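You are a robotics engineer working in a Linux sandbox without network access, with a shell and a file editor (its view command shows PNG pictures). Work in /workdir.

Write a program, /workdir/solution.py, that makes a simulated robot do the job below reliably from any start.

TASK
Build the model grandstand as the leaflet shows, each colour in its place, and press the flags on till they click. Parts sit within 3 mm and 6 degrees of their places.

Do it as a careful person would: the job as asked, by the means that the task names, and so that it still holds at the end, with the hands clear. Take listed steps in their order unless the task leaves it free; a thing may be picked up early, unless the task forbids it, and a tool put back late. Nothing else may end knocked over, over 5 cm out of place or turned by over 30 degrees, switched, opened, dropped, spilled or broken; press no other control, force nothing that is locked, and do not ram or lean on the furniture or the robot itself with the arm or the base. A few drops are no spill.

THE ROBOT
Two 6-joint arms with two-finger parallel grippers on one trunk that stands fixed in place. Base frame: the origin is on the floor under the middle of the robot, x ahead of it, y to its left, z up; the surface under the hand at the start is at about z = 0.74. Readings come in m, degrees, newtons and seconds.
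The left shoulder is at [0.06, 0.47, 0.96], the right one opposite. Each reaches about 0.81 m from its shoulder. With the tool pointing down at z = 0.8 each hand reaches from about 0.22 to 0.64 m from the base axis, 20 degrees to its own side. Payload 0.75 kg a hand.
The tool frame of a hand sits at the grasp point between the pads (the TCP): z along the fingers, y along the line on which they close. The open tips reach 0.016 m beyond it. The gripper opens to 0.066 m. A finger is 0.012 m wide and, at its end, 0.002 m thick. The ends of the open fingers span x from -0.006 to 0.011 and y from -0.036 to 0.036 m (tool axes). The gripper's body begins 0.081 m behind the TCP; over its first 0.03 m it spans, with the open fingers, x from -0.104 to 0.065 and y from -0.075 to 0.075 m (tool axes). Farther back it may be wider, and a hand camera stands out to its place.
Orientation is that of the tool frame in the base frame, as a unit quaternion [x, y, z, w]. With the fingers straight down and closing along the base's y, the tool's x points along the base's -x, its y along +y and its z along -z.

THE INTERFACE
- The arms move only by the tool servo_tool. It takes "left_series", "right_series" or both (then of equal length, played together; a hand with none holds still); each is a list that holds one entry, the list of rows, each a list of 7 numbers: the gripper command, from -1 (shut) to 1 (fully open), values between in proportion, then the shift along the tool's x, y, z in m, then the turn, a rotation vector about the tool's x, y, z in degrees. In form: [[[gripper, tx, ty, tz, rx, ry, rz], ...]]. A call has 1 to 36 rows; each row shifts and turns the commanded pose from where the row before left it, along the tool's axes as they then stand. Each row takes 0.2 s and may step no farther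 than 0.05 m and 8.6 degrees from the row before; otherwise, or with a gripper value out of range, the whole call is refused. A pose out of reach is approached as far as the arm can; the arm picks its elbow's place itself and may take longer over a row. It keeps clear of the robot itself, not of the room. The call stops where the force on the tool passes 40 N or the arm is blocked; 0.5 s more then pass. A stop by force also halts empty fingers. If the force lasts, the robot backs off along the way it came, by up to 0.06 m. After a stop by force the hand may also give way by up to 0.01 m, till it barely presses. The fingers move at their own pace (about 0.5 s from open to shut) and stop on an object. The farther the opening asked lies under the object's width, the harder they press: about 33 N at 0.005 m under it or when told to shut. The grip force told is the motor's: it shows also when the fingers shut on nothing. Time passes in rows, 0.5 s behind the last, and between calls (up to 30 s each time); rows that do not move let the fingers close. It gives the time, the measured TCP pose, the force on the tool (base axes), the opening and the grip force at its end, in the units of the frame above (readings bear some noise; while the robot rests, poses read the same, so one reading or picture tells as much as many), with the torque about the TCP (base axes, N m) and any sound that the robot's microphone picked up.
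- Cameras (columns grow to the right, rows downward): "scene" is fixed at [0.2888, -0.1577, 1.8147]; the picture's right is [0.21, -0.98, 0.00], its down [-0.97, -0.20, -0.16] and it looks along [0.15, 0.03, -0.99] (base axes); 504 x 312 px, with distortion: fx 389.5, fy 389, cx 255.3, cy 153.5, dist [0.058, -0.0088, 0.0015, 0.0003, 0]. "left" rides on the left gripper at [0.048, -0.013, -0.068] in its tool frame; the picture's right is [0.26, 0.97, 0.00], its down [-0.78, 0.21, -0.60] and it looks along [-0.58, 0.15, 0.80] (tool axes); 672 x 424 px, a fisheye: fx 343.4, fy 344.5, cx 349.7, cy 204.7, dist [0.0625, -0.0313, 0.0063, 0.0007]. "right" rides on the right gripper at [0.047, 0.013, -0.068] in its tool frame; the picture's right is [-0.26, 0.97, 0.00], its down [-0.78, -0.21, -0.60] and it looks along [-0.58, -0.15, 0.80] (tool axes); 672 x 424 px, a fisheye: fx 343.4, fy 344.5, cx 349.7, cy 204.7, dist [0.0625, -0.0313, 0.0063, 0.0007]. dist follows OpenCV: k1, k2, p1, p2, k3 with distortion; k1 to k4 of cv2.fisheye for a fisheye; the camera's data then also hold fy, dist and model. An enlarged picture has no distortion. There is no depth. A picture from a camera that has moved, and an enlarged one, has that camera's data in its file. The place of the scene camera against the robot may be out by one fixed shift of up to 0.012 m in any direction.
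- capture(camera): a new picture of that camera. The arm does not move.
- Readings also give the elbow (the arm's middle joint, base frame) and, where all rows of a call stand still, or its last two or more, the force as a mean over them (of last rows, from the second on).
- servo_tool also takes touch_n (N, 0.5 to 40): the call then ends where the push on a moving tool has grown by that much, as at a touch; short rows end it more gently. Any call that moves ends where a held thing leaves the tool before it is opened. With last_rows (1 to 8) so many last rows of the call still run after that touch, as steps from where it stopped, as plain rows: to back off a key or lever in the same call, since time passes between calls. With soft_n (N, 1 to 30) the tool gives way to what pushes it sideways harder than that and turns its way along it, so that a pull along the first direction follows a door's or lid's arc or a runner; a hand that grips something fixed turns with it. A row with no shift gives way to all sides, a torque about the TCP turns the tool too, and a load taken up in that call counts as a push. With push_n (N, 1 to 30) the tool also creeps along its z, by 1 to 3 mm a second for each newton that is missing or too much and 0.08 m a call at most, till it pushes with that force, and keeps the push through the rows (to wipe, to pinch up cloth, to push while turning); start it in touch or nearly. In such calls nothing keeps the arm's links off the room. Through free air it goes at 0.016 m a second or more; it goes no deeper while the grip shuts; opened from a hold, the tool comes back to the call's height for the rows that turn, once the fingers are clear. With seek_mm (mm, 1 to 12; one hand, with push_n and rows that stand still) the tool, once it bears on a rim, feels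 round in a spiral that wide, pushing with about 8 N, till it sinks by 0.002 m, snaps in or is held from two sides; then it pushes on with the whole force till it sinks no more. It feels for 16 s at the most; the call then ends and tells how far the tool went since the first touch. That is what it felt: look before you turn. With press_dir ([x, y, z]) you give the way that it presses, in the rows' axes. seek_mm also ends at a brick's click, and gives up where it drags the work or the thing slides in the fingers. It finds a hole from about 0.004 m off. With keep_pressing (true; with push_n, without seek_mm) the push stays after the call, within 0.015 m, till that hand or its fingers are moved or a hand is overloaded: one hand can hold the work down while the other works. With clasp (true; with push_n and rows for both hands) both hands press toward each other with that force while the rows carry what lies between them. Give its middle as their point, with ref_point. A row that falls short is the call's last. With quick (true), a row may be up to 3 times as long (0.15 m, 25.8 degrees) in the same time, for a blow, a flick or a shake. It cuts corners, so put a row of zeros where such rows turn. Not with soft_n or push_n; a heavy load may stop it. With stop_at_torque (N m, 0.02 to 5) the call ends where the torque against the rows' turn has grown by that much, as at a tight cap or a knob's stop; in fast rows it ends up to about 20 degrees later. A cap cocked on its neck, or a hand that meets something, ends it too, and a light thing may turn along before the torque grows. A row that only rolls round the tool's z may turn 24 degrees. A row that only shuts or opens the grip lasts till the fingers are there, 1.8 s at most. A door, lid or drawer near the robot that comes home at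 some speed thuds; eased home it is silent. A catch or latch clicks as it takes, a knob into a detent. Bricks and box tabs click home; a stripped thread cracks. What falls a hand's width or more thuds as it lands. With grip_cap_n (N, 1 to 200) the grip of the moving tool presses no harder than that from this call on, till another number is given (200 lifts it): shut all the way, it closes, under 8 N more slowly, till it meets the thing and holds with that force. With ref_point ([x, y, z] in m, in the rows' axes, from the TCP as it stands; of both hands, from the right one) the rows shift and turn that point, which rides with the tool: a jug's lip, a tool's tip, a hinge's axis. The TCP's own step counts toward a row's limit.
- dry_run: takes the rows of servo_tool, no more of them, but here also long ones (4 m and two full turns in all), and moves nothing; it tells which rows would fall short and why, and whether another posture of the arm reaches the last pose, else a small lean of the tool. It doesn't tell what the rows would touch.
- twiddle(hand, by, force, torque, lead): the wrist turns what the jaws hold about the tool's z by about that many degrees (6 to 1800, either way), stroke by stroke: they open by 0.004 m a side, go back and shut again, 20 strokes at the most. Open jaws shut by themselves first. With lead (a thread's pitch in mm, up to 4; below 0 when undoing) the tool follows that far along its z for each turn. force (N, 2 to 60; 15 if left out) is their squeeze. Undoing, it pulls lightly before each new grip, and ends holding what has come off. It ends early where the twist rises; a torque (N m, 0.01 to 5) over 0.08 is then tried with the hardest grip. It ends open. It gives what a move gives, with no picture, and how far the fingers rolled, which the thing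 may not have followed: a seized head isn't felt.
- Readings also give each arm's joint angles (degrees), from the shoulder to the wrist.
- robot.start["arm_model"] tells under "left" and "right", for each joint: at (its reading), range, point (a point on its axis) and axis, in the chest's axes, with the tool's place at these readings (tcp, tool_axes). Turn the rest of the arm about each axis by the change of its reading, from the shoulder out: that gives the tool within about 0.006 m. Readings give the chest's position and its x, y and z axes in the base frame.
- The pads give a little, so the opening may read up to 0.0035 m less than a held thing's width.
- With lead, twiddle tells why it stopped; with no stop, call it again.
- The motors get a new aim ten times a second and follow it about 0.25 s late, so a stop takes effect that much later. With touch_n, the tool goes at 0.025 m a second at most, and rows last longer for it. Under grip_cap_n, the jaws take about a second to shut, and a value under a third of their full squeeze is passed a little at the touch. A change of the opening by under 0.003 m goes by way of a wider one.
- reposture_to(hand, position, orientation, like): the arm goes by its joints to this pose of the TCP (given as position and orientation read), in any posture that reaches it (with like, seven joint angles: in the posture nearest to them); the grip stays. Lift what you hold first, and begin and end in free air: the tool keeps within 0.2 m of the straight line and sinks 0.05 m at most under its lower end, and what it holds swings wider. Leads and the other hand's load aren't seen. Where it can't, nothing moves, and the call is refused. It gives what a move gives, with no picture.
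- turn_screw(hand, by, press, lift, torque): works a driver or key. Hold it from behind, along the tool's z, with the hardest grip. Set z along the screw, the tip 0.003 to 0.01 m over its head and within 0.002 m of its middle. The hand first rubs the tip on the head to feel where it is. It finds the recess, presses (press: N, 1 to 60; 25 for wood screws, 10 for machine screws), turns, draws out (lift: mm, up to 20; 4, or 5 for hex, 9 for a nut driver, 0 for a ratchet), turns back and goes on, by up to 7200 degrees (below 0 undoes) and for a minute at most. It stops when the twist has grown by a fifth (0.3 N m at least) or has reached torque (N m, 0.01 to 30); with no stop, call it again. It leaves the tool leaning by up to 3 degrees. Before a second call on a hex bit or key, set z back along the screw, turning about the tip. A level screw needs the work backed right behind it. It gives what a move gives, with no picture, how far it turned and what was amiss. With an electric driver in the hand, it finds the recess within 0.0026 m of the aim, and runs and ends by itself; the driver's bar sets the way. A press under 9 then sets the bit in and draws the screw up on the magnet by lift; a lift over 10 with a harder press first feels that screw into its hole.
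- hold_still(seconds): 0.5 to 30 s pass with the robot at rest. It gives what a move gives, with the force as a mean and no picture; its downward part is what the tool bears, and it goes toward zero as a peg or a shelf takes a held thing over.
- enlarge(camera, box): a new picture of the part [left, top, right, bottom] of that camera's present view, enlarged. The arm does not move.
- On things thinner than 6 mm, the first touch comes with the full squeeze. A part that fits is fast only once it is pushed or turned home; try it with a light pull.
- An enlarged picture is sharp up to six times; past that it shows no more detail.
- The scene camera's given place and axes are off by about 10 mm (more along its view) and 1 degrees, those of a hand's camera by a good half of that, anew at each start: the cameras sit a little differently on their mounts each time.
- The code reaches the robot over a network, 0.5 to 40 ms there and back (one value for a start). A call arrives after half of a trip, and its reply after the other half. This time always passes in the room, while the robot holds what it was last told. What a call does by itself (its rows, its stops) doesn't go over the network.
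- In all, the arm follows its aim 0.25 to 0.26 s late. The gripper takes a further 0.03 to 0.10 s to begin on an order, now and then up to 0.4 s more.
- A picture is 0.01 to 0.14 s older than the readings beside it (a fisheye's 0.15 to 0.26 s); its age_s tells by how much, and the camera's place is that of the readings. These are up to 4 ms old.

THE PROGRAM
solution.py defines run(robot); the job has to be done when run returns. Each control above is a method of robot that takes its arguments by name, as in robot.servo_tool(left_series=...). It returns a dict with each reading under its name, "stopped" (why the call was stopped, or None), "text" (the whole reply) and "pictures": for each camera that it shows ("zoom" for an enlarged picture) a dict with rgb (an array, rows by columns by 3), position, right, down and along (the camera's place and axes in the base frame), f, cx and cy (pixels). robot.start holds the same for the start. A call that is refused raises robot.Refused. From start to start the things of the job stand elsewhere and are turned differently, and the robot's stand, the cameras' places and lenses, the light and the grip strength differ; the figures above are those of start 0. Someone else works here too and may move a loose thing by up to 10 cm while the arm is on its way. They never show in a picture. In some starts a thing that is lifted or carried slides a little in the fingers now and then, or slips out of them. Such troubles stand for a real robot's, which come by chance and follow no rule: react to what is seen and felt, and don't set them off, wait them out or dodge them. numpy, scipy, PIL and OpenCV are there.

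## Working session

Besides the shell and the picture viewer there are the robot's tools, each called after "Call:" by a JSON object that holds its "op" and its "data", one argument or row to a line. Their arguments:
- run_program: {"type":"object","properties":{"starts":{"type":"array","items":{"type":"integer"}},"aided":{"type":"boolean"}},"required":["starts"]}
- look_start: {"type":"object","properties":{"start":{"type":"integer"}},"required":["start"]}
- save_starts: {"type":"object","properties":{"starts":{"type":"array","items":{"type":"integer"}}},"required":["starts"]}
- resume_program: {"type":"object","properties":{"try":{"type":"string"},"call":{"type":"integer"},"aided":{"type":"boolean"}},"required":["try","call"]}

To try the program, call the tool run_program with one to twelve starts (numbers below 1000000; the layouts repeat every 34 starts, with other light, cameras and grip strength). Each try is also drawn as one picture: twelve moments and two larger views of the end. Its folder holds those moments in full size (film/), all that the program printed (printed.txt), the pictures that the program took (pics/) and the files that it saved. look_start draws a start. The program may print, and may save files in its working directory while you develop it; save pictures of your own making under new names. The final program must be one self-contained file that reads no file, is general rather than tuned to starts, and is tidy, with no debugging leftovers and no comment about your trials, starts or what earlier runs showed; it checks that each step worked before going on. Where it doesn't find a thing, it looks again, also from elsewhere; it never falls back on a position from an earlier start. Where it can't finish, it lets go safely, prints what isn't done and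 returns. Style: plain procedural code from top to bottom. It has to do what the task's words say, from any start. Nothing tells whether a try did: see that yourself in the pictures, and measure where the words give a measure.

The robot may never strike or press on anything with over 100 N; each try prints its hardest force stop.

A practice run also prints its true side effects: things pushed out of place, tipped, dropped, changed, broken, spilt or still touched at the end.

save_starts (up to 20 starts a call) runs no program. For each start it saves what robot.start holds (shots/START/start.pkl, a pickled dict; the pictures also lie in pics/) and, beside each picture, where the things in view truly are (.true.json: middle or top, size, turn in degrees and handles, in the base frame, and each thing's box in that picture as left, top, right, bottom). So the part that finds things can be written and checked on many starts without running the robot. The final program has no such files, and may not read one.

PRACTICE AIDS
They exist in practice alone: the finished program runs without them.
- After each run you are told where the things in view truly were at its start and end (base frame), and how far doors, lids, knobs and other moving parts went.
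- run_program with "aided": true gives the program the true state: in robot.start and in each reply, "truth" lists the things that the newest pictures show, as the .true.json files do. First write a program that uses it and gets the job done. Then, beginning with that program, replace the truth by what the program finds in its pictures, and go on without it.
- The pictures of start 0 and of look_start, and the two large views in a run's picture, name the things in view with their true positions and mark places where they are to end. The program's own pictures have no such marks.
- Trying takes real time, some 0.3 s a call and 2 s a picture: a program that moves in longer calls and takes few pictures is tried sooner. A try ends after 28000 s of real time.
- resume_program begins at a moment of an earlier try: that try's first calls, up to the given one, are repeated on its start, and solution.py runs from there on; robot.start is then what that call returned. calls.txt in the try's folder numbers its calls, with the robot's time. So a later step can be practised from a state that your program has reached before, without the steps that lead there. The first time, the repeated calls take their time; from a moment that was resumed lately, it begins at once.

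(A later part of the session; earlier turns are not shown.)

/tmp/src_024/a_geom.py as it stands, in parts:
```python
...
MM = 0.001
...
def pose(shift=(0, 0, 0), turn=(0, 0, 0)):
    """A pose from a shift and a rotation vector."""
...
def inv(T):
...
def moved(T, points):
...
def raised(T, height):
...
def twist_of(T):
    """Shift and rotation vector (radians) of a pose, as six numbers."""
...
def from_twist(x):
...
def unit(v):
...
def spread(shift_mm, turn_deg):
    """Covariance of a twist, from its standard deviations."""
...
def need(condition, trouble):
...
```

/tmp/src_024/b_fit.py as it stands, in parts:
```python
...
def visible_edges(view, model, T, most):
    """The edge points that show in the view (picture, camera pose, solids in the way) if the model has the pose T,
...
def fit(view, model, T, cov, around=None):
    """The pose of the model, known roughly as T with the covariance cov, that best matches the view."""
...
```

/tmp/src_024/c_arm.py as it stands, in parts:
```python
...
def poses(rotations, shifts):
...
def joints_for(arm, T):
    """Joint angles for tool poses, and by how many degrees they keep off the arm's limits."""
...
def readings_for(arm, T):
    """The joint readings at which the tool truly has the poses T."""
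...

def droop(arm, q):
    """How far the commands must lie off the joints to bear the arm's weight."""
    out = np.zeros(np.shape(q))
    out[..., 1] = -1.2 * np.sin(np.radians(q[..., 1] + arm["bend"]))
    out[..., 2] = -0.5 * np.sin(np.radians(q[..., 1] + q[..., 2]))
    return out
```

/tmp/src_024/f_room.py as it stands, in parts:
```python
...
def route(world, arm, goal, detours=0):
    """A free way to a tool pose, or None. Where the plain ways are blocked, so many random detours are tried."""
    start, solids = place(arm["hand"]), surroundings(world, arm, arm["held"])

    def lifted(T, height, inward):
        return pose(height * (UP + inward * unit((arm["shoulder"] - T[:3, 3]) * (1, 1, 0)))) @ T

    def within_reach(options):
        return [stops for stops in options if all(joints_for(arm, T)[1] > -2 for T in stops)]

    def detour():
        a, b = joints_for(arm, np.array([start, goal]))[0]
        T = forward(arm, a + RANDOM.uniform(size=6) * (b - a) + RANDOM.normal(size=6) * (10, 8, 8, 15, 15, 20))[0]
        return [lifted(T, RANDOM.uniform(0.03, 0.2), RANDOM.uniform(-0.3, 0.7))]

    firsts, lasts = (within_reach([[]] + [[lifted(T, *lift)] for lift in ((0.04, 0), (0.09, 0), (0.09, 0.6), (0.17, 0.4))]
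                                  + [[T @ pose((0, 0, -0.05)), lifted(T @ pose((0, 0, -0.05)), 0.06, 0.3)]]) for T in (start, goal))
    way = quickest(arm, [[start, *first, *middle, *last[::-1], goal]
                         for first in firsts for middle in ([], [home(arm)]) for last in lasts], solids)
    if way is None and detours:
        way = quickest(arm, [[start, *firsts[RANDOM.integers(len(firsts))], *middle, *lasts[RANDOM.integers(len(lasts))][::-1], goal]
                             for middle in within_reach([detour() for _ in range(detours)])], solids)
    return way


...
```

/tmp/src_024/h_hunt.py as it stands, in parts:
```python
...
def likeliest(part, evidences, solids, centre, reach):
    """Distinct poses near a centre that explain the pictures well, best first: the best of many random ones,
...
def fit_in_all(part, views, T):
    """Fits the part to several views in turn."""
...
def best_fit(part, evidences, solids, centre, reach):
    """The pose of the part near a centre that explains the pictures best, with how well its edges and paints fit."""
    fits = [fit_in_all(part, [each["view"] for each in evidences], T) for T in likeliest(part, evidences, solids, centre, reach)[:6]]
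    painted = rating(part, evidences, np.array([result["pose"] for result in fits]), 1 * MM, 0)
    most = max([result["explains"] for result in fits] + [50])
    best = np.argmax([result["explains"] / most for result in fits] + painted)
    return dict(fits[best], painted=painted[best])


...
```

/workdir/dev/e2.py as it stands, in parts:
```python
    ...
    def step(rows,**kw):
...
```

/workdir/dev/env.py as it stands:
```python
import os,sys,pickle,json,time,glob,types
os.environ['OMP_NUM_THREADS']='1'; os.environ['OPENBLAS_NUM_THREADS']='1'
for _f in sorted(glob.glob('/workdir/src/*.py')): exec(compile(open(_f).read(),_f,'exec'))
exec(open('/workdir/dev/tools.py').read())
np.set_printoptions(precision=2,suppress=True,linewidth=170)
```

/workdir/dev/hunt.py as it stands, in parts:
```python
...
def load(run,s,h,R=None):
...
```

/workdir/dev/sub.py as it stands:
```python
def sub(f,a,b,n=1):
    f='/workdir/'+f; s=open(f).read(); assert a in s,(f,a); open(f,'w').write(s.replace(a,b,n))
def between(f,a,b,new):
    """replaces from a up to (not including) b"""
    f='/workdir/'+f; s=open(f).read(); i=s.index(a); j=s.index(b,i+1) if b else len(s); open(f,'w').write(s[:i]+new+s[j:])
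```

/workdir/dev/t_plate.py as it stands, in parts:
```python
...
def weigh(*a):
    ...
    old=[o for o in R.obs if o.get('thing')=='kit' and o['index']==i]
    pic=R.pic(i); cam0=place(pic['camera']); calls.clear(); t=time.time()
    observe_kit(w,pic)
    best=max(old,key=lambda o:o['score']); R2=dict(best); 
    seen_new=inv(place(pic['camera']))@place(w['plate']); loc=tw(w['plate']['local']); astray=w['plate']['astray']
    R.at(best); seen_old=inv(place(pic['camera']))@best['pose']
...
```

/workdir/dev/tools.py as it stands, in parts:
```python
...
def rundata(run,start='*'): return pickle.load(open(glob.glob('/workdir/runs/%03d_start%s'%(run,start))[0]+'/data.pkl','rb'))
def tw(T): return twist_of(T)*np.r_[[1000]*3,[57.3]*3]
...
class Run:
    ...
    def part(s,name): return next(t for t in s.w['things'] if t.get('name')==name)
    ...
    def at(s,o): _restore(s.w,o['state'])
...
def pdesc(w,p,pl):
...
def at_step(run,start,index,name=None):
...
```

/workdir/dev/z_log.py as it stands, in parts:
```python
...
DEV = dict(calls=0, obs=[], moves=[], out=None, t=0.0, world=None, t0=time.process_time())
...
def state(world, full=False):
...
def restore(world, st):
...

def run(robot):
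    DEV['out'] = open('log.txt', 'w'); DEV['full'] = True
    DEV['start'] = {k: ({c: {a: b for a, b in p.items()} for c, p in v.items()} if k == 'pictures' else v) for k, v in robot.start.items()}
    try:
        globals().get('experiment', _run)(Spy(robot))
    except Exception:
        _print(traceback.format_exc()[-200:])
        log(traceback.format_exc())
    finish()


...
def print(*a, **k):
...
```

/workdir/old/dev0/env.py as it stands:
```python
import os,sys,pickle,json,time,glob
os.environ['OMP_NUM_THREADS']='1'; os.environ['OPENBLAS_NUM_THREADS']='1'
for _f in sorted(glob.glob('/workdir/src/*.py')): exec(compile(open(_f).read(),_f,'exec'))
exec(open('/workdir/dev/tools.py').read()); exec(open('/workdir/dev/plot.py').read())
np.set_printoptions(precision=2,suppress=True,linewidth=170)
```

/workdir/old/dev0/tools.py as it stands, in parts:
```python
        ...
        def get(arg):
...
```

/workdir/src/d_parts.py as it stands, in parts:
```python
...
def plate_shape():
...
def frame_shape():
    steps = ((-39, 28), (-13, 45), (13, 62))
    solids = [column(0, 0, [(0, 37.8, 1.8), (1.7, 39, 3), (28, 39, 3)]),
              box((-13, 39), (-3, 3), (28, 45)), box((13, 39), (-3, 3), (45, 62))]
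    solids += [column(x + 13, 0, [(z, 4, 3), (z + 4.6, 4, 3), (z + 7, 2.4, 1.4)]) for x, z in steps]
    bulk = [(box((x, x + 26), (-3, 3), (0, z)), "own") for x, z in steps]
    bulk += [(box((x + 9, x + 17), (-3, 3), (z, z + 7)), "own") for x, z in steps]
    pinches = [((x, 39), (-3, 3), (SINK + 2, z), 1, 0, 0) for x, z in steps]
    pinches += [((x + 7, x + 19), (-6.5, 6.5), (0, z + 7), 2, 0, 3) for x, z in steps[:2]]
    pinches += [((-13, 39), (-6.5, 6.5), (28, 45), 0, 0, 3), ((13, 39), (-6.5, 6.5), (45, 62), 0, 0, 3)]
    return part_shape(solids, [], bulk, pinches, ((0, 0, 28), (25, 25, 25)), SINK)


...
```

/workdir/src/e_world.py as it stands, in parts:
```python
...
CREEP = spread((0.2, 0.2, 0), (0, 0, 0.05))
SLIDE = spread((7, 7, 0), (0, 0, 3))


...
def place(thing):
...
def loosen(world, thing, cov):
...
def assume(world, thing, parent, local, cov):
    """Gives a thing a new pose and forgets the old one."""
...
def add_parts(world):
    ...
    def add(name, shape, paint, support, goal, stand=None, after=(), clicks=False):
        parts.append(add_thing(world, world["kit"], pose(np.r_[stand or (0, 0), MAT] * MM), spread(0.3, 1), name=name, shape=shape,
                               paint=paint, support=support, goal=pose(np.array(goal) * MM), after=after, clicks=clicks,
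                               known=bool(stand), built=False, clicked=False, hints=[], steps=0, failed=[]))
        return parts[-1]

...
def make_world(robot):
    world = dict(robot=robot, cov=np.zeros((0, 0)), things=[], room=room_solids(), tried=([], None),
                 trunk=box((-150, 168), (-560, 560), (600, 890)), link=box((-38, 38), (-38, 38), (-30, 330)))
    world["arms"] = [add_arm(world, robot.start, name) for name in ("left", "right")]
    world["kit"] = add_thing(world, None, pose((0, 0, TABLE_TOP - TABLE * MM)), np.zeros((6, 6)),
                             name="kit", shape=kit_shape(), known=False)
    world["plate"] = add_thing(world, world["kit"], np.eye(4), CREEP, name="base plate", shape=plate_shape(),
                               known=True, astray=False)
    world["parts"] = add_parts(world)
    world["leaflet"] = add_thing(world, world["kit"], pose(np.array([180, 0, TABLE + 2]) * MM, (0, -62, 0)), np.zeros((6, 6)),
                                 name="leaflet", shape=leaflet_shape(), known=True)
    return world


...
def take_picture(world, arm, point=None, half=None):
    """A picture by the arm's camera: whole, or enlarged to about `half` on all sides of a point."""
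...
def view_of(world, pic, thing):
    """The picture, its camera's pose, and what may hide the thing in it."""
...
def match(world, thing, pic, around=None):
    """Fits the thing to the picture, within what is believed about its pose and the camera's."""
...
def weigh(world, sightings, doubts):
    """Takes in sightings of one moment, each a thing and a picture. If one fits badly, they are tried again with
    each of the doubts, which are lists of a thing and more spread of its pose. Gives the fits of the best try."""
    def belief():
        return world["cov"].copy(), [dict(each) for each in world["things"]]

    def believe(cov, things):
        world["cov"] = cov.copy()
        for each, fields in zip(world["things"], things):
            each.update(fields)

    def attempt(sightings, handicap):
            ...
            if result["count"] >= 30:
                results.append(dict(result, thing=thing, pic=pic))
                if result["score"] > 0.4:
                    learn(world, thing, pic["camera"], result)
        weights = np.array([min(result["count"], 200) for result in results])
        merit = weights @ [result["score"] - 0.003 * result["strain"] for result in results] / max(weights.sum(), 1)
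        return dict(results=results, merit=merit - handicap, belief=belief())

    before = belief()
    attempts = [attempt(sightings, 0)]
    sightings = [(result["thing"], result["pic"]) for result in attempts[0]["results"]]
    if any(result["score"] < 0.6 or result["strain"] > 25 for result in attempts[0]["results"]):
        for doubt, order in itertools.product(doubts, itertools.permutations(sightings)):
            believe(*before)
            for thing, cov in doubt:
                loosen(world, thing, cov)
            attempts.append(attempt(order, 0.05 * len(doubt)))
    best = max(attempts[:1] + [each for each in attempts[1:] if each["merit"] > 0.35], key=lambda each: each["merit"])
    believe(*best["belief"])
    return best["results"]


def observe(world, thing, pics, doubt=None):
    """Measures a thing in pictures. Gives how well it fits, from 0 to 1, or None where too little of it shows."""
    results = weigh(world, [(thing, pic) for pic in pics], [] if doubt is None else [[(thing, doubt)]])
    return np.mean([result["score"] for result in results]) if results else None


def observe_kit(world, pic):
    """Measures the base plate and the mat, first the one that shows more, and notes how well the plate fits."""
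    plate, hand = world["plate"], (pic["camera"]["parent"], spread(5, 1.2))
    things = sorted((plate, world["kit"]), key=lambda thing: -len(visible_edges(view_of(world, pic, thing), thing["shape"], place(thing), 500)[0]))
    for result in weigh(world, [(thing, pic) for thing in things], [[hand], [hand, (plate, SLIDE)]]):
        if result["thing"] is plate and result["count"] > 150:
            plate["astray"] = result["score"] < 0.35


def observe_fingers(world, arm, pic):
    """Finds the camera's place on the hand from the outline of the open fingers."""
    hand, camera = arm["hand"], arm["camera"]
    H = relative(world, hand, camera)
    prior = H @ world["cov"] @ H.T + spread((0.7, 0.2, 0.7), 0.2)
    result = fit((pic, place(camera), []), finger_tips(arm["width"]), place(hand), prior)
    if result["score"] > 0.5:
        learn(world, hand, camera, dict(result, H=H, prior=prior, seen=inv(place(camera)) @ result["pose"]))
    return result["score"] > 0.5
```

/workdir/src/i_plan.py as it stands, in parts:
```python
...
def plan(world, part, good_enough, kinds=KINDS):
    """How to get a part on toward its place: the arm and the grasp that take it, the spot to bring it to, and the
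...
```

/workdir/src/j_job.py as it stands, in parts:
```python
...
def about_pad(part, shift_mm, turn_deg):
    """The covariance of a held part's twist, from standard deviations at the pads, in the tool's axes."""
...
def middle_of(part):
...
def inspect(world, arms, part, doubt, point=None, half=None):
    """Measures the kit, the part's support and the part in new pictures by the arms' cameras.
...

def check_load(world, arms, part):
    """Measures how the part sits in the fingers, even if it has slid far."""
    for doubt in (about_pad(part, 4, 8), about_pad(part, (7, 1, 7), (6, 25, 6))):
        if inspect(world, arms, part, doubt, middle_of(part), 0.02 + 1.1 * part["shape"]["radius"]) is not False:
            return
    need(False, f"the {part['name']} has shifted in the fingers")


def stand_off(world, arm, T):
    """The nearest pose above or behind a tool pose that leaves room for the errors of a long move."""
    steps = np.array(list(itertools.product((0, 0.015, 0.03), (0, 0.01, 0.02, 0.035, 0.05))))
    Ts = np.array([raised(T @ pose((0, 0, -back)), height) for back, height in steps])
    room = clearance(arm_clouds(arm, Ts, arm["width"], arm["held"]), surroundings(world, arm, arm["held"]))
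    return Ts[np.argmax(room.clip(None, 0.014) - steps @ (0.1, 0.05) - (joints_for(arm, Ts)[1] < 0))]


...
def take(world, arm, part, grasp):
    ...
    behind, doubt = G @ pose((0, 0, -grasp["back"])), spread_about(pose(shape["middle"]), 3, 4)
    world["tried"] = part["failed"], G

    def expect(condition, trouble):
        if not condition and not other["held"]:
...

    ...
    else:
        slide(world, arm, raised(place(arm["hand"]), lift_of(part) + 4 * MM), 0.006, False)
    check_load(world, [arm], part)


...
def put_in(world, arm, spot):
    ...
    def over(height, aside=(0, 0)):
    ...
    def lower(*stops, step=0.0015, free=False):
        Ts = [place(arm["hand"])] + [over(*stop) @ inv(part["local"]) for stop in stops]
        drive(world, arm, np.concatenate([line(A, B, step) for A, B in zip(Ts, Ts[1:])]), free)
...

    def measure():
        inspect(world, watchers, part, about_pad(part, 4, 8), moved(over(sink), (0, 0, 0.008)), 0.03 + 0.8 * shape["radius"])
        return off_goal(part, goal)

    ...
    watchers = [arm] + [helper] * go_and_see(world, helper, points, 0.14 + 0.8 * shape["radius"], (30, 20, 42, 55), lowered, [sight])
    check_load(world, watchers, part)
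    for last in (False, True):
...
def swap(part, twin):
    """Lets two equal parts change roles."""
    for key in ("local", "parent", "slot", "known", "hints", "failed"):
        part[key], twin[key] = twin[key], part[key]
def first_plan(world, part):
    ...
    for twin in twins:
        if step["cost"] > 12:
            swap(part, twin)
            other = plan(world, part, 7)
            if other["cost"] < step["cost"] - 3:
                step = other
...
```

View /tmp/m.png

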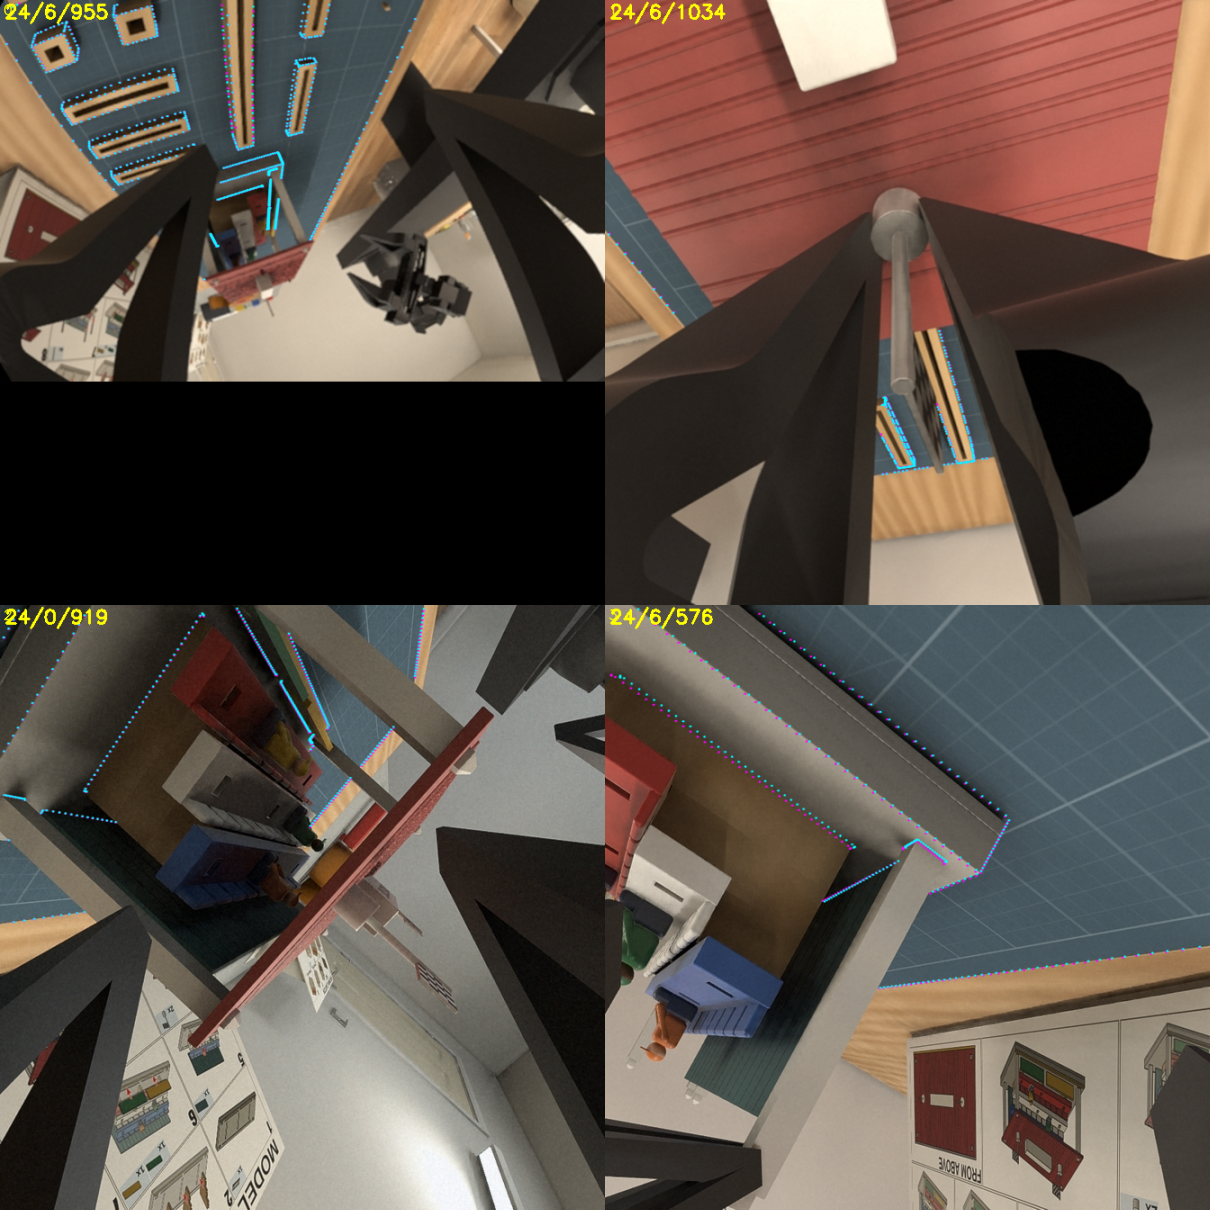

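```bash
cd /workdir && python - <<'E'
exec(open('/workdir/dev/sub.py').read())
f='src/e_world.py'
between(f,'    before = belief()\n','def observe_fingers','''    before = belief()
    best = attempt(sightings, 0)
    sightings = [(result["thing"], result["pic"]) for result in best["results"]]
    for handicap, doubt in doubts:
        if best["merit"] + handicap < 0.85 and any(result["score"] < 0.6 or result["strain"] > 25 for result in best["results"]):
            for order in itertools.permutations(sightings):
                believe(*before)
                for thing, cov in doubt:
                    loosen(world, thing, cov)
                other = attempt(order, handicap)
                best = other if other["merit"] > max(0.35, best["merit"]) else best
    believe(*best["belief"])
    return best["results"]


def observe(world, thing, pics, doubt=None):
    """Measures a thing in pictures. Gives how well it fits, from 0 to 1, or None where too little of it shows."""
    results = weigh(world, [(thing, pic) for pic in pics], [] if doubt is None else [(0.05, [(thing, doubt)])])
    return np.mean([result["score"] for result in results]) if results else None


def observe_kit(world, pic):
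    """Measures the base plate and the mat, first the one that shows more. The plate may have slid on the mat."""
    plate, hand = world["plate"], (pic["camera"]["parent"], spread(5, 1.2))
    things = sorted((plate, world["kit"]), key=lambda thing: -len(visible_edges(view_of(world, pic, thing), thing["shape"], place(thing), 500)[0]))
    slides = [(0.11, [hand, (plate, spread((7, 7, 0), (0, 0, 2)))]), (0.18, [(plate, spread((35, 35, 0), (0, 0, 6)))])]
    weigh(world, [(thing, pic) for thing in things], [(0.05, [hand])] + slides)


''')
sub(f,'''each of the doubts, which are lists of a thing and more spread of its pose. Gives the fits of the best try."""''','''each doubt: a handicap, and things with more spread of their poses. Gives the fits of the best try."""''')
sub(f,'shape=plate_shape(),\n                               known=True, astray=False)','shape=plate_shape(), known=True)')
sub(f,'SLIDE = spread((7, 7, 0), (0, 0, 3))\n','')
sub('dev/t_plate.py',"; astray=w['plate']['astray']","; astray=False")
sub('dev/t_plate.py',"pic=R.pic(i); cam0","pic=R.pic(i); w['plate']['local']=pose(np.array(eval(os.environ.get('SH','(0,0,0)')))*(MM,MM,0),(0,0,eval(os.environ.get('SH','(0,0,0)'))[2])); cam0")
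E
(python dev/t_plate.py 24 14 41 56 1 v > /tmp/a.txt 2>&1 &  SH='(60,-50,12)' python dev/t_plate.py 24 3 10 300 10 v > /tmp/b.txt 2>&1; wait); cat /tmp/a.txt | cut -c1-120; echo; cat /tmp/b.txt | cut -c1-120
```

```text
118 old 0.45 [('bas', 0.38, 313), ('kit', 0.83, 240)] fits 14 d 2.8 [0. 0. 0.] False
119 old 0.31 [('kit', 0.69, 241), ('bas', 0.85, 464)] fits 14 d 27.3 [-25.1 -15.   -0.6] False
122 old 0.43 [('bas', 0.23, 305), ('kit', 0.8, 204)] fits 14 d 4.9 [0. 0. 0.] False
123 old 0.32 [('kit', 0.73, 352), ('bas', 0.88, 439)] fits 10 d 27.7 [-25.  -15.1  -0.7] False
126 old 0.40 [('bas', 0.19, 331), ('kit', 0.77, 206)] fits 14 d 0.7 [0. 0. 0.] False
127 old 0.35 [('kit', 0.68, 406), ('bas', 0.91, 434)] fits 10 d 28.6 [-25.  -15.1  -0.7] False
129 old 0.43 [('bas', 0.19, 308), ('kit', 0.78, 219)] fits 14 d 1.7 [0. 0. 0.] False
130 old 0.37 [('kit', 0.68, 423), ('bas', 0.71, 432)] fits 10 d 27.3 [-24.7 -14.2  -0.8] False
132 old 0.42 [('bas', 0.19, 307), ('kit', 0.77, 219)] fits 14 d 1.2 [0. 0. 0.] False
133 old 0.37 [('kit', 0.68, 439), ('bas', 0.71, 432)] fits 10 d 27.3 [-24.7 -14.2  -0.8] False
135 old 0.43 [('bas', 0.2, 304), ('kit', 0.78, 211)] fits 14 d 0.5 [0. 0. 0.] False
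136 old 0.37 [('kit', 0.67, 441), ('bas', 0.9, 430)] fits 10 d 28.2 [-25.  -15.   -0.6] False
140 old 0.44 [('bas', 0.23, 305), ('kit', 0.81, 227)] fits 14 d 4.2 [0. 0. 0.] False
141 old 0.37 [('bas', 0.91, 439), ('kit', 0.76, 366)] fits 14 d 28.4 [-25.6 -15.1  -0.6] False
144 old 0.43 [('bas', 0.19, 303), ('kit', 0.76, 216)] fits 14 d 1.1 [0. 0. 0.] False
15 pics 15 with doubts 0.84 s each

28 old 0.83 [('bas', 0.14, 500), ('kit', 0.7, 462)] fits 14 d 88.0 [ 60. -50.  12.] False
58 old 0.90 [('bas', 0.92, 500), ('kit', 0.86, 154)] fits 14 d 0.3 [-0.6 -0.5 -0.1] False
85 old 0.87 [('bas', 0.11, 397), ('kit', 0.65, 123)] fits 14 d 54.0 [ 60. -50.  12.] False
109 old 0.82 [('kit', 0.82, 172)] fits 2 d 110.3 [ 60. -50.  12.] False
130 old 0.88 [('bas', 0.05, 346)] fits 5 d 75.9 [ 60. -50.  12.] False
157 old 0.68 [('bas', 0.23, 310), ('kit', 0.67, 500)] fits 14 d 92.9 [ 60. -50.  12.] False
186 old 0.93 [('bas', 0.09, 123)] fits 5 d 77.3 [ 60. -50.  12.] False
208 old 0.71 [('kit', 0.95, 31)] fits 2 d 103.2 [ 60. -50.  12.] False
247 old 0.94 [('bas', 0.14, 67), ('kit', 0.98, 60)] fits 14 d 79.0 [ 60. -50.  12.] False
270 old 0.98 [] fits 2 d 67.3 [ 60. -50.  12.] False
303 old 0.89 [('kit', 0.86, 342), ('bas', 0.11, 221)] fits 14 d 77.9 [ 60. -50.  12.] False
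329 old 0.95 [('bas', 0.18, 134)] fits 5 d 83.9 [ 60. -50.  12.] False
350 old 0.77 [('kit', 0.77, 359)] fits 2 d 116.9 [ 60. -50.  12.] False
373 old 0.00 [('bas', 0.07, 170)] fits 5 d 72.1 [ 60. -50.  12.] False
401 old 0.99 [('bas', 0.05, 62)] fits 5 d 77.6 [ 60. -50.  12.] False
425 old 0.83 [('kit', 0.85, 500), ('bas', 0.1, 341)] fits 14 d 127.9 [ 60. -50.  12.] False
445 old 0.78 [('bas', 0.09, 500), ('kit', 0.64, 497)] fits 14 d 46.5 [ 60. -50.  12.] False
472 old 0.79 [('bas', 0.2, 34), ('kit', 0.7, 142)] fits 14 d 85.1 [ 60. -50.  12.] False
496 old 0.94 [('kit', 0.94, 196)] fits 2 d 130.0 [ 60. -50.  12.] False
515 old 0.75 [('bas', 0.18, 175), ('kit', 0.77, 500)] fits 14 d 99.5 [ 60. -50.  12.] False
544 old 0.99 [('kit', 0.99, 63)] fits 2 d 53.5 [ 60. -50.  12.] False
568 old 0.77 [('bas', 0.23, 321), ('kit', 0.77, 353)] fits 14 d 66.4 [ 60. -50.  12.] False
595 old 0.64 [('bas', 0.13, 306), ('kit', 0.67, 299)] fits 14 d 66.2 [ 60. -50.  12.] False
622 old 0.61 [('bas', 0.09, 53)] fits 5 d 87.6 [ 60. -50.  12.] False
648 old 0.70 [('bas', 0.29, 125), ('kit', 0.71, 500)] fits 14 d 107.2 [ 60. -50.  12.] False
666 old 0.72 [('bas', 0.24, 174), ('kit', 0.75, 500)] fits 14 d 107.4 [ 60. -50.  12.] False
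694 old 0.00 [] fits 2 d 79.6 [ 60. -50.  12.] False
715 old 0.82 [('kit', 0.82, 162)] fits 2 d 176.8 [ 60. -50.  12.] False
750 old 0.98 [('bas', 0.48, 83), ('kit', 0.98, 47)] fits 14 d 71.7 [  6.9 -70.7  -2.2] False
29 pics 21 with doubts 0.55 s each
```

```bash
cd /workdir && python - <<'E'
exec(open('/workdir/dev/sub.py').read())
f='src/e_world.py'
between(f,'def observe_kit','def observe_fingers','''def find_plate(world, pic):
    """Searches a picture for the base plate all around its believed place, in case it has been pushed far."""
    plate, doubt = world["plate"], spread((12, 12, 2), (0.6, 0.6, 5))
    view, steps = view_of(world, pic, plate), np.linspace(-0.09, 0.09, 7)
    fits = [fit(view, plate["shape"], place(plate) @ pose((x, y, 0)), doubt) for x in steps for y in steps]
    best = max(fits, key=lambda result: result["explains"])
    if best["score"] > 0.6 and best["count"] > 200:
        flat = twist_of(inv(place(world["kit"])) @ best["pose"]) * (1, 1, 0, 0, 0, 1)
        assume(world, plate, world["kit"], from_twist(flat), spread((3, 3, 0), (0, 0, 1)))
        observe(world, plate, [pic])


def observe_kit(world, pic):
    """Measures the base plate and the mat, first the one that shows more. The plate may have slid on the mat."""
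    plate, hand = world["plate"], (pic["camera"]["parent"], spread(5, 1.2))
    things = sorted((plate, world["kit"]), key=lambda thing: -len(visible_edges(view_of(world, pic, thing), thing["shape"], place(thing), 500)[0]))
    results = weigh(world, [(thing, pic) for thing in things], [(0.05, [hand]), (0.11, [hand, (plate, spread((7, 7, 0), (0, 0, 2)))])])
    if any(result["thing"] is plate and result["count"] > 200 and result["score"] < 0.33 for result in results):
        find_plate(world, take_picture(world, pic["camera"]["parent"]["parent"]))


''')
E
cat > dev/t_fp.py <<'E'
exec(open('/workdir/dev/env.py').read())
R=Run(24,int(sys.argv[1])); w=R.w; rng=np.random.default_rng(1)
ids=[i for i in sorted(R.taken) if i>20]
n=0
for i in ids[::3]:
    pic=R.pic(i)
    if pic['rgb'].shape[0]==672 and n%4: n+=1; continue
    n+=1
    observe_kit0=weigh(w,[(w['kit'],pic),(w['plate'],pic)],[])
    sh=rng.uniform(-1,1,3)*(60,60,10); w['plate']['local']=pose(sh*(MM,MM,0),(0,0,sh[2]))
    r=match(w,w['plate'],pic)
    if r['count']<200: continue
    t=time.time(); find_plate(w,pic); print(i,pic['rgb'].shape[0],np.round(sh),'%.2f'%r['score'],r['count'],np.round(tw(w['plate']['local'])[[0,1,5]],1),'%.1f s'%(time.time()-t))
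E
(timeout 280 python dev/t_fp.py 3 > /tmp/a.txt 2>&1 & timeout 280 python dev/t_fp.py 6 > /tmp/b.txt 2>&1; wait); cat /tmp/a.txt /tmp/b.txt | cut -c1-100
```

```text
22 424 [ 1. 54. -7.] 0.09 500 [-0.1 -0.   0. ] 2.7 s
28 424 [ 54. -23.  -2.] 0.08 500 [-0.  0. -0.] 2.7 s
45 424 [-20.  35.  -4.] 0.10 351 [ 0. -0. -0.] 2.4 s
92 672 [55. 27.  1.] 0.02 290 [55.4 27.   0.8] 2.2 s
122 672 [  2. -46.   2.] 0.10 500 [ 0.1  0.  -0.1] 3.3 s
382 424 [-34.  17.   6.] 0.14 500 [ 0.2 -1.  -0.1] 2.7 s
466 672 [39. 46.  3.] 0.06 334 [39.2 46.3  3.2] 2.2 s
635 424 [27. 18. -1.] 0.06 236 [27.  18.5 -1.4] 2.0 s
647 672 [44. 16.  6.] 0.13 202 [ 0.2  0.4 -0.1] 2.5 s
670 672 [-19.   5.  -6.] 0.14 297 [-19.    5.2  -6.1] 3.0 s
839 672 [31. 12.  8.] 0.08 236 [31.1 11.6  8.4] 2.3 s
22 424 [ 1. 54. -7.] 0.09 500 [0.  0.1 0. ] 3.0 s
28 424 [ 54. -23.  -2.] 0.05 500 [ 0.   0.  -0.1] 2.8 s
71 424 [55. 27.  1.] 0.05 500 [ 0.1  0.  -0. ] 2.6 s
137 672 [33. 14.  8.] 0.06 493 [0. 0. 0.] 3.3 s
183 424 [-53.  17.   7.] 0.12 432 [-0.  0.  0.] 3.1 s
229 424 [1. 1. 5.] 0.14 500 [0.1 0.  0.1] 2.7 s
355 424 [26. 40. -4.] 0.14 244 [-0.  0.  0.] 1.9 s
478 672 [39. 46.  3.] 0.06 394 [39.2 46.3  3.2] 3.5 s
621 672 [-59. -29.  -2.] 0.08 418 [-59.3 -28.5  -1.6] 3.2 s
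651 672 [-47.  16.  -2.] 0.06 208 [-47.3  16.   -2.4] 2.2 s
840 424 [57. 33.  6.] 0.09 270 [56.6 33.   5.8] 1.9 s
852 424 [23.  0. -8.] 0.15 296 [22.8  0.  -8.5] 2.1 s
862 424 [ -1. -34.  -7.] 0.18 248 [ -1.4 -34.5  -7.3] 2.3 s
871 424 [ 1. 34. -4.] 0.07 263 [ 0.7 34.2 -4.1] 2.4 s
899 424 [ 42. -45.   5.] 0.04 235 [ 41.6 -45.1   4.7] 2.5 s
915 424 [ 41. -13.   9.] 0.14 500 [ 40.9 -13.2   9.5] 2.8 s
952 424 [-1. 57. -4.] 0.21 337 [-0.8 56.6 -4.3] 2.5 s
961 424 [30. -7. -6.] 0.16 500 [29.8 -6.9 -5.8] 2.7 s
```

```bash
cd /workdir && python - <<'E'
exec(open('/workdir/dev/env.py').read())
lim=np.array([[-175,-104,2,-175,-105,-175],[175,70,178,175,126,175]]).T
for f in sorted(glob.glob('runs/02[0-4]_*/drives.pkl')):
    D=pickle.load(open(f,'rb')) or []; out=[]
    for d in D:
        q=d['path'][-1]; m=np.minimum(q-lim[:,0],lim[:,1]-q); m[2]=q[2]-22; 
        if m.min()<1.5 or q[4]<8: out.append('%d%s j%d %.0f%s'%(d['call'],d['arm'][0],m.argmin(),m.min(),'' if d['free'] else 'C'))
    print(f[5:-11],len(D),len(out),' '.join(out[:14]))
E
```

```text
021_start12 98 0 
021_start2 96 0 
021_start9 57 0 
022_start1 232 0 
022_start2 372 0 
023_start0 808 1 392r j2 1C
023_start10 473 0 
023_start13 699 0 
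023_start14 505 0 
023_start3 258 0 
023_start4 289 0 
023_start5 427 0 
023_start9 441 0 
024_start0 468 0 
024_start13 476 0 
024_start14 522 9 73r j2 -2 74r j2 -5 77r j2 -10 78r j2 -10C 81r j2 -10C 84r j2 -10C 87r j2 -10C 90r j2 -5C 92r j2 -8
024_start3 419 0 
024_start4 480 0 
024_start6 485 0 
```

```bash
cd /workdir && python - <<'E'
exec(open('/workdir/dev/env.py').read())
R,w,p=at_step(24,14,51)
t=time.time(); pl=plan(w,p,7); print(pdesc(w,p,pl),time.time()-t, pl['grasp']['width'])
arm=pl['arm']; T=pl['spot']@pl['grasp']['G']
print('errors',arm['errors'][:3]*1000,arm['errors'][3:])
print(joints_for(arm,T),readings_for(arm,T), joints_for(arm,raised(T,0.03)))
for i in (68,72):
    o=[o for o in R.obs if o.get('index')==i and o.get('thing')][-1]; R.at(o)
    T=pl['spot']@inv(p['local']); print(i,joints_for(arm,T),readings_for(arm,T), tw(pl['grasp']['G']@p['local']),tw(arm['hand']['local']))
R,w,p=at_step(24,14,51)
for k in (1,2):
    swap(p,w['parts'][k]); pl=plan(w,p,7); print(k,pdesc(w,p,pl),pl['grasp']['width']); swap(p,w['parts'][k])
E
```

```text
R 11.6 pad [13, -2, 42] tilt 29 az 90 park l [525, -16, 752, 0, 0, 1] 3.5531961917877197 0.052000000000000005
errors [ 0.75 -2.4  -0.98] [-0.07  0.23 -0.66  3.54 -2.36 -1.78 -0.29  0.11  0.   -0.23]
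(array([ 36.03,  65.51,  34.31,  26.87,  64.36, -63.06]), np.float64(0.4926583542174683)) [ 36.34  67.45  31.41  22.92  68.52 -60.39] (array([ 36.03,  63.46,  32.62,  26.13,  67.7 , -61.24]), np.float64(2.5448432040702613))
68 (array([ 36.01,  65.02,  35.16,  27.06,  63.79, -63.31]), np.float64(0.9809165979962131)) [ 36.28  65.34  34.62  23.31  66.74 -61.04] [-0.12 -0.11 -0.98 -0.2   0.15  0.09] [ 1.23  0.6   1.71 -0.12  0.02  0.12]
72 (array([ 36.33,  69.13,  26.15,  24.52,  70.19, -60.  ]), np.float64(-3.1258351783298934)) [ 36.6   72.57  19.56  20.75  76.   -56.81] [ 0.56  1.83 -1.15  2.06 -0.91 -0.43] [ 2.46  1.32 -0.16  0.19  0.15  0.29]
1 R 16.0 pad [26, -2, 59] tilt 14 az 90 hand l [337, 11, 902, 43, 0, -112] 0.026
2 R 8.9 pad [18, 0, 57] tilt 30 az 0 park l [525, -16, 752, 0, 0, 1] 0.006
```

```bash
cd /workdir && python - <<'E'
exec(open('/workdir/dev/env.py').read())
for f in sorted(glob.glob('runs/02[3-4]_*/drives.pkl')):
    D=pickle.load(open(f,'rb')) or []; obs=pickle.load(open(f[:-10]+'data.pkl','rb'))[0]; out=[]; n=0
    by={}
    for o in obs:
        if o.get('thing') and o['score']>0: by.setdefault((o['index'],o['thing']),[]).append(o['score'])
    for d in D:
        if not d['free'] and d['held']:
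            s=[max(by[k]) for k in ((d['call']+1,d['held']),(d['call']+2,d['held'])) if k in by]
            if s:
                n+=1
                if np.mean(s)<0.5: out.append('%d %s %s'%(d['call'],d['held'],np.round(s,2)))
    print(f[5:-11],n,len(out),'; '.join(out[:8]))
E
```

```text
023_start0 71 0 
023_start10 82 0 
023_start13 77 0 
023_start14 94 1 976 right flag [0.5]
023_start3 46 0 
023_start4 51 0 
023_start5 66 0 
023_start9 68 1 167 red row [0.48]
024_start0 83 0 
024_start13 79 0 
024_start14 89 8 87 left frame [0.19 0.2 ]; 396 middle frame [0.72 0.17]; 399 middle frame [0.73 0.19]; 402 middle frame [0.75 0.22]; 405 middle frame [0.73 0.26]; 414 middle frame [0.76 0.22]; 417 middle frame [0.73 0.25]; 441 middle frame [0.78 0.14]
024_start3 68 0 
024_start4 80 0 
024_start6 69 1 199 red row [0.47]
```

```bash
cd /workdir && python - <<'E'
exec(open('/workdir/dev/sub.py').read())
sub('src/c_arm.py','def droop(arm, q):','''def within_reach(arm, T, pivot):
    """The tool pose, tilted about a point by as little as keeps the arm off its full stretch."""
    wrist = moved(T, (0, 0, -arm["stem"]))
    axis = unit(np.cross(wrist - pivot, arm["shoulder"] - wrist))
    Ts = np.array([pose(pivot, angle * axis) @ pose(-pivot) @ T for angle in np.arange(0, 15, 0.2)])
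    q = readings_for(arm, Ts)
    return Ts[np.argmax(np.minimum(arm["limits"][1, 1] - 2 - q[:, 1], q[:, 2] - arm["bend"] - 13).clip(None, 0))]


def droop(arm, q):''')
sub('src/f_room.py','def within_reach(options)','def reachable(options)')
sub('src/f_room.py','(within_reach([[]]','(reachable([[]]')
sub('src/f_room.py','\n                                  + [[T @','\n                               + [[T @')
sub('src/f_room.py','in within_reach([detour','in reachable([detour')
f='src/j_job.py'
sub(f,'''[over(*stop) @ inv(part["local"]) for stop in stops]''','''[within_reach(arm, over(*stop) @ inv(part["local"]), over(*stop)[:3, 3]) for stop in stops]''')
between(f,'def check_load','def stand_off','''def check_load(world, arms, part, point, half):
    """Measures how the part sits in the fingers, even if it has slid far."""
    for doubt in (about_pad(part, 4, 8), about_pad(part, (7, 1, 7), (6, 25, 6))):
        if part["clicked"] or inspect(world, arms, part, doubt, point, half) is not False:
            return
    need(False, f"the {part['name']} has shifted in the fingers")


''')
sub(f,'check_load(world, [arm], part)','check_load(world, [arm], part, middle_of(part), 0.02 + 1.1 * shape["radius"])')
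sub(f,'check_load(world, watchers, part)','check_load(world, watchers, part, middle_of(part), 0.02 + 1.1 * shape["radius"])')
sub(f,'inspect(world, watchers, part, about_pad(part, 4, 8), moved(over(sink)','check_load(world, watchers, part, moved(over(sink)')
sub(f,'''if step["cost"] > 12:''','''if step["cost"] > 9:''')
sub(f,'''step["cost"] - 3:''','''step["cost"] - 2:''')
sub('src/d_parts.py','(28, 45), 0, 0, 3), ((13, 39), (-6.5, 6.5), (45, 62), 0, 0, 3)','(28, 45), 0, 0, 4), ((13, 39), (-6.5, 6.5), (45, 62), 0, 0, 4)')
sub('src/d_parts.py','(0, z + 7), 2, 0, 3)','(0, z + 7), 2, 0, 4)')
E
python - <<'E'
exec(open('/workdir/dev/env.py').read())
R,w,p=at_step(24,14,51); pl=plan(w,p,7); arm=pl['arm']
o=[o for o in R.obs if o.get('index')==72 and o.get('thing')][-1]; R.at(o)
S=pose((0.525,-0.016,0.752)); T=S@inv(p['local']); t=time.time(); T2=within_reach(arm,T,S[:3,3]); print(time.time()-t,readings_for(arm,T),readings_for(arm,T2),tw(inv(T)@T2))
E
python dev/v.py 24 14 194 205 208 220 224: 227:
```

```text
0.0021839141845703125 [ 36.69  71.16  22.41  20.77  74.37 -56.68] [ 36.72  67.83  29.24  21.35  70.18 -58.28] [ 0.5   0.76 -0.38  0.82 -0.57 -0.04]
```

View /tmp/m.png

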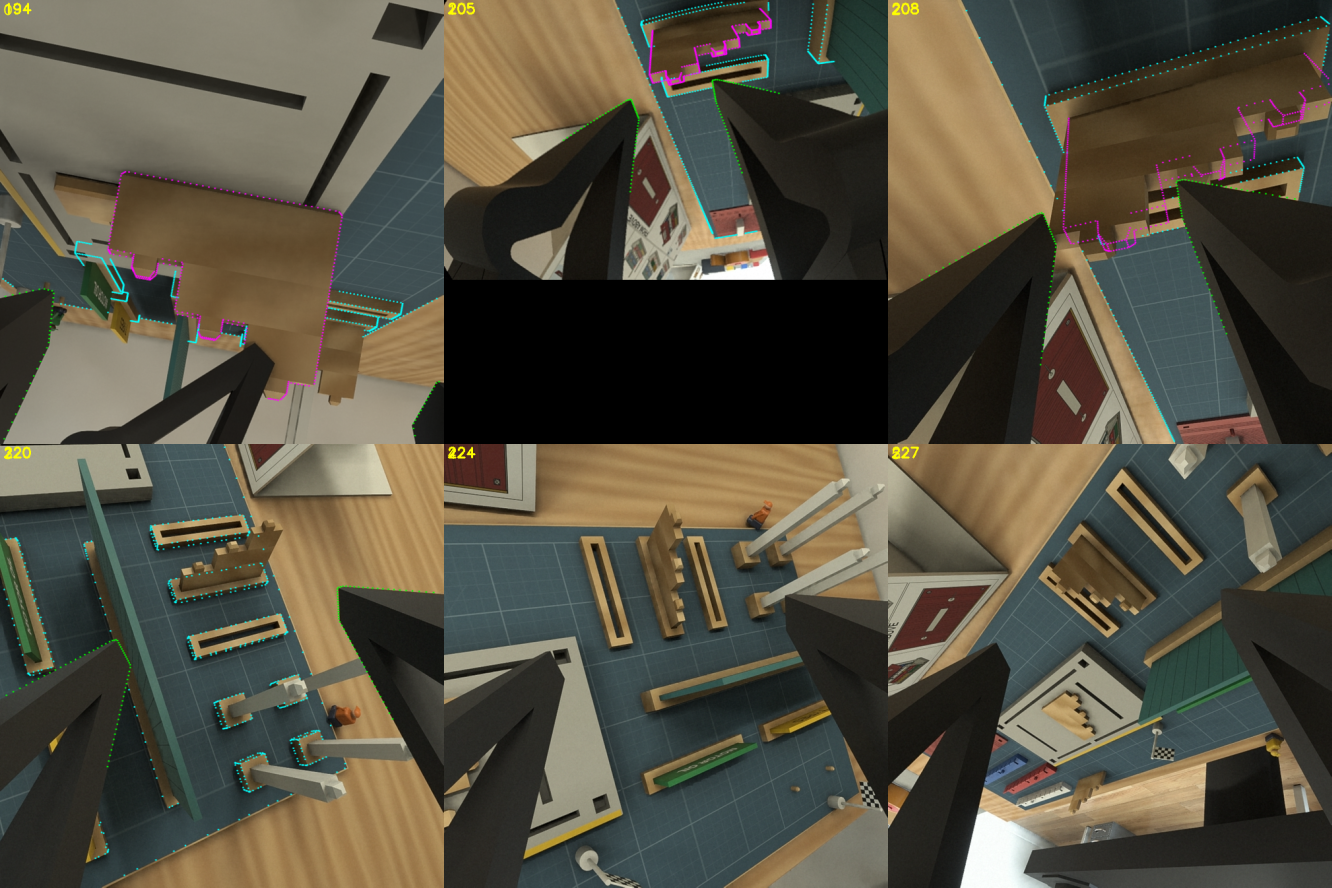

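```bash
cd /workdir && ls dev; grep -l -i "resum\|start.pkl" dev/*.py; sed -n '100,106p' runs/024_start14/calls.txt | cut -c1-150; cat $(ls -t dev/x*.py | head -1); cat dev/sm.sh dev/lg.sh
```

```text
basem.py
calib.py
cols.py
e1.py
e2.py
e3.py
e4.py
e5.py
e6.py
e7.py
e8.py
env.py
fing2.py
fingm.py
hunt.py
kin0.py
lg.sh
lib0.py
partm.py
plot.py
pp.py
sm.sh
sub.py
t_fp.py
t_plate.py
t_show.py
tools.py
v.py
x1.py
x2.py
x3.py
x_move.py
z_log.py
dev/cols.py
dev/tools.py
100 179.2 s servo_tool
101 184.6 s servo_tool
102 184.6 s enlarge
103 184.6 s enlarge
104 193.6 s servo_tool
105 194.5 s servo_tool
106 199.5 s servo_tool
def experiment(robot):
    world=make_world(robot); world['kit']['known']=False
    arm=world['arms'][1]; L={}
    travel(world,world['arms'][0],home(world['arms'][0]))
    T=aimed((0.06+0.565,-0.47,0.97),0,0)
    travel(world,arm,T)
    def rad(q): return norm(forward(arm,q)[2]-arm['shoulder'])*1000
    def go(tag,Cs,still=0):
        r=send(world,arm,Cs,still); C=Cs[-1]
        L.setdefault(tag,[]).append((rad(joints_for(arm,C)[0]),rad(np.delete(r['right_joint angles'],2)),r['right_ft_force'][0]))
    C=arm['command']
    for k in range(40): C=pose((-1e-4,0,0))@C; go('in 0.1',[C])
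    for k in range(20): C=pose((0.0003,0,0))@C; go('out 0.3',[C])
    for k in range(20): C=pose((0,0,-1e-3))@C; go('down 1',[C])
    for k in range(15): C=pose((0,0,-4e-3))@C; go('down 4',[C])
    for k in range(15): C=pose((0,0,4e-3))@C; go('up 4, +0.02',[C,pose((0,0,2e-5))@C,C,pose((0,0,2e-5))@C])
    for k in range(20): C=C@pose(turn=(0,0,1)); go('spin 1',[C])
    for k,v in L.items():
        v=np.array(v); log(k,'cmd %.1f'%v[0,0]); log(' '.join('%.1f'%x for x in v[:,1]-v[:,0])); log('F',' '.join('%.0f'%x for x in v[:,2]))
#!/bin/sh
# sm.sh RUN : summary of troubles
for d in /workdir/runs/$(printf %03d $1)_start*; do echo "== ${d##*/} $(tail -1 $d/log.txt) $(grep -c 'heard: snap' $d/log.txt) snaps"; grep "TROUBLE\|REPLY\|HUNT\|BUG\|ASIDE\|NOT CONF\|Error\|SLANT\|NONE${P:+\|PLAN.*\(rest\|park\|hand\)}" $d/log.txt | grep -v 'None heard: snap' | sed 's/  */ /g; s/\[ /[/g; s/ \]/]/g' | cut -c1-${W:-130} | awk '{k=$3$4$5$6$7$8; if(c[k]++<2) print}' | head -${N:-14}; done
#!/bin/sh
# lg.sh RUN START from to [pattern to drop]
awk -v a=$3 -v b=$4 '$1>=a && $1<=b' /workdir/runs/$(printf %03d $1)_start$2/log.txt | grep -v "${5:-XXXX}" | sed 's/  */ /g; s/\[ /[/g; s/ \]/]/g' | cut -c1-${W:-140}
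```

```bash
cd /workdir && python - <<'E'
exec(open('/workdir/dev/sub.py').read())
f='src/h_hunt.py'
sub(f,'''    fits = [fit_in_all(part, [each["view"] for each in evidences], T) for T in likeliest(part, evidences, solids, centre, reach)[:6]]
''','''    Ts = [place(part), *likeliest(part, evidences, solids, centre, reach)[:6]]
    fits = [fit_in_all(part, [each["view"] for each in evidences], T) for T in Ts]
''')
sub(f,'''"""The pose of the part near a centre that explains the pictures best, with how well its edges and paints fit."""''','''"""The pose of the part, its last one or one near a centre, that explains the pictures best, with how well
    its edges and paints fit."""''')
f='src/j_job.py'
sub(f,'''    world["tried"] = part["failed"], G
''','''    part["tried"] = G
''')
between(f,'def run(robot):',None,'''def build(world):
    """Builds part after part. A grasp that ended badly is noted, so that another is tried. The model is looked
    over before the roof goes on, and at the end."""
    roof = world["parts"][-1]["support"]
    while part := next_part(world):
        part["steps"] += 1
        if not attempt(world, next_step, part):
            part["failed"].append(part["tried"])
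        if part["built"] and any(next_part(world) is each for each in (roof, None)):
            attempt(world, review)


def run(robot):
    world = make_world(robot)
    if attempt(world, get_bearings) or attempt(world, get_bearings):
        attempt(world, survey, world["parts"])
        build(world)
    for arm in world["arms"]:
        if arm["held"]:
            attempt(world, put_aside, arm)
    for arm in world["arms"]:
        attempt(world, go_home, arm)
    for part in world["parts"]:
        if not part["built"] or part["clicks"] and not part["clicked"]:
            print(f"not done: the {part['name']} " + ("didn't click" if part["built"] else "is not in its place"))
''')
sub(f,'''"known", "hints", "failed"):''','''"known", "hints", "tried", "failed"):''')
f='src/e_world.py'
sub(f,'hints=[], steps=0, failed=[]))','hints=[], steps=0, tried=np.eye(4), failed=[]))')
sub(f,' tried=([], None),','')
open('dev/resume.py','w').write('''import sys,pickle,base64,zlib
exec(open('/workdir/dev/env.py').read())
run,start,index,until,cap=map(int,sys.argv[1:6])
R,w,p=at_step(run,start,index)
src=open('/workdir/dev/z_log.py').read(); exec(src[src.index('def state('):src.index('def restore(')])
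st=rundata(run,start)[3]
blob=base64.b64encode(zlib.compress(pickle.dumps((st,state(w,True),[a.get('grasp') for a in w['arms']])))).decode()
open('/workdir/dev/x_resume.py','w').write("""
import base64,zlib
BLOB=%r
def experiment(robot):
    st,saved,grasps=pickle.loads(zlib.decompress(base64.b64decode(BLOB)))
    robot.start=st; DEV['start']=st; DEV['calls']=%d; DEV['cap']=%d
    world=make_world(robot); restore(world,saved)
    for a,g in zip(world['arms'],grasps): a['grasp']=g
    for p in world['parts']:
        if not p['known']: p['hints']=[moved(p['local'],p['shape']['middle'])]
    global next_part
    np_=next_part
    next_part=lambda world: None if all(p['built'] for p in world['parts'][:%d]) else np_(world)
    %s
    build(world)
"""%(blob,index,index+cap,until+1,' '.join(sys.argv[6:]) or 'pass'))
''')
E
python dev/resume.py 24 14 103 2 400 && ./mk.sh dev dev/x_resume.py && ls -la solution.py
```

```text
2511 solution.py
-rw-r--r-- 1 agent agent 2062090 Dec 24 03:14 solution.py
```

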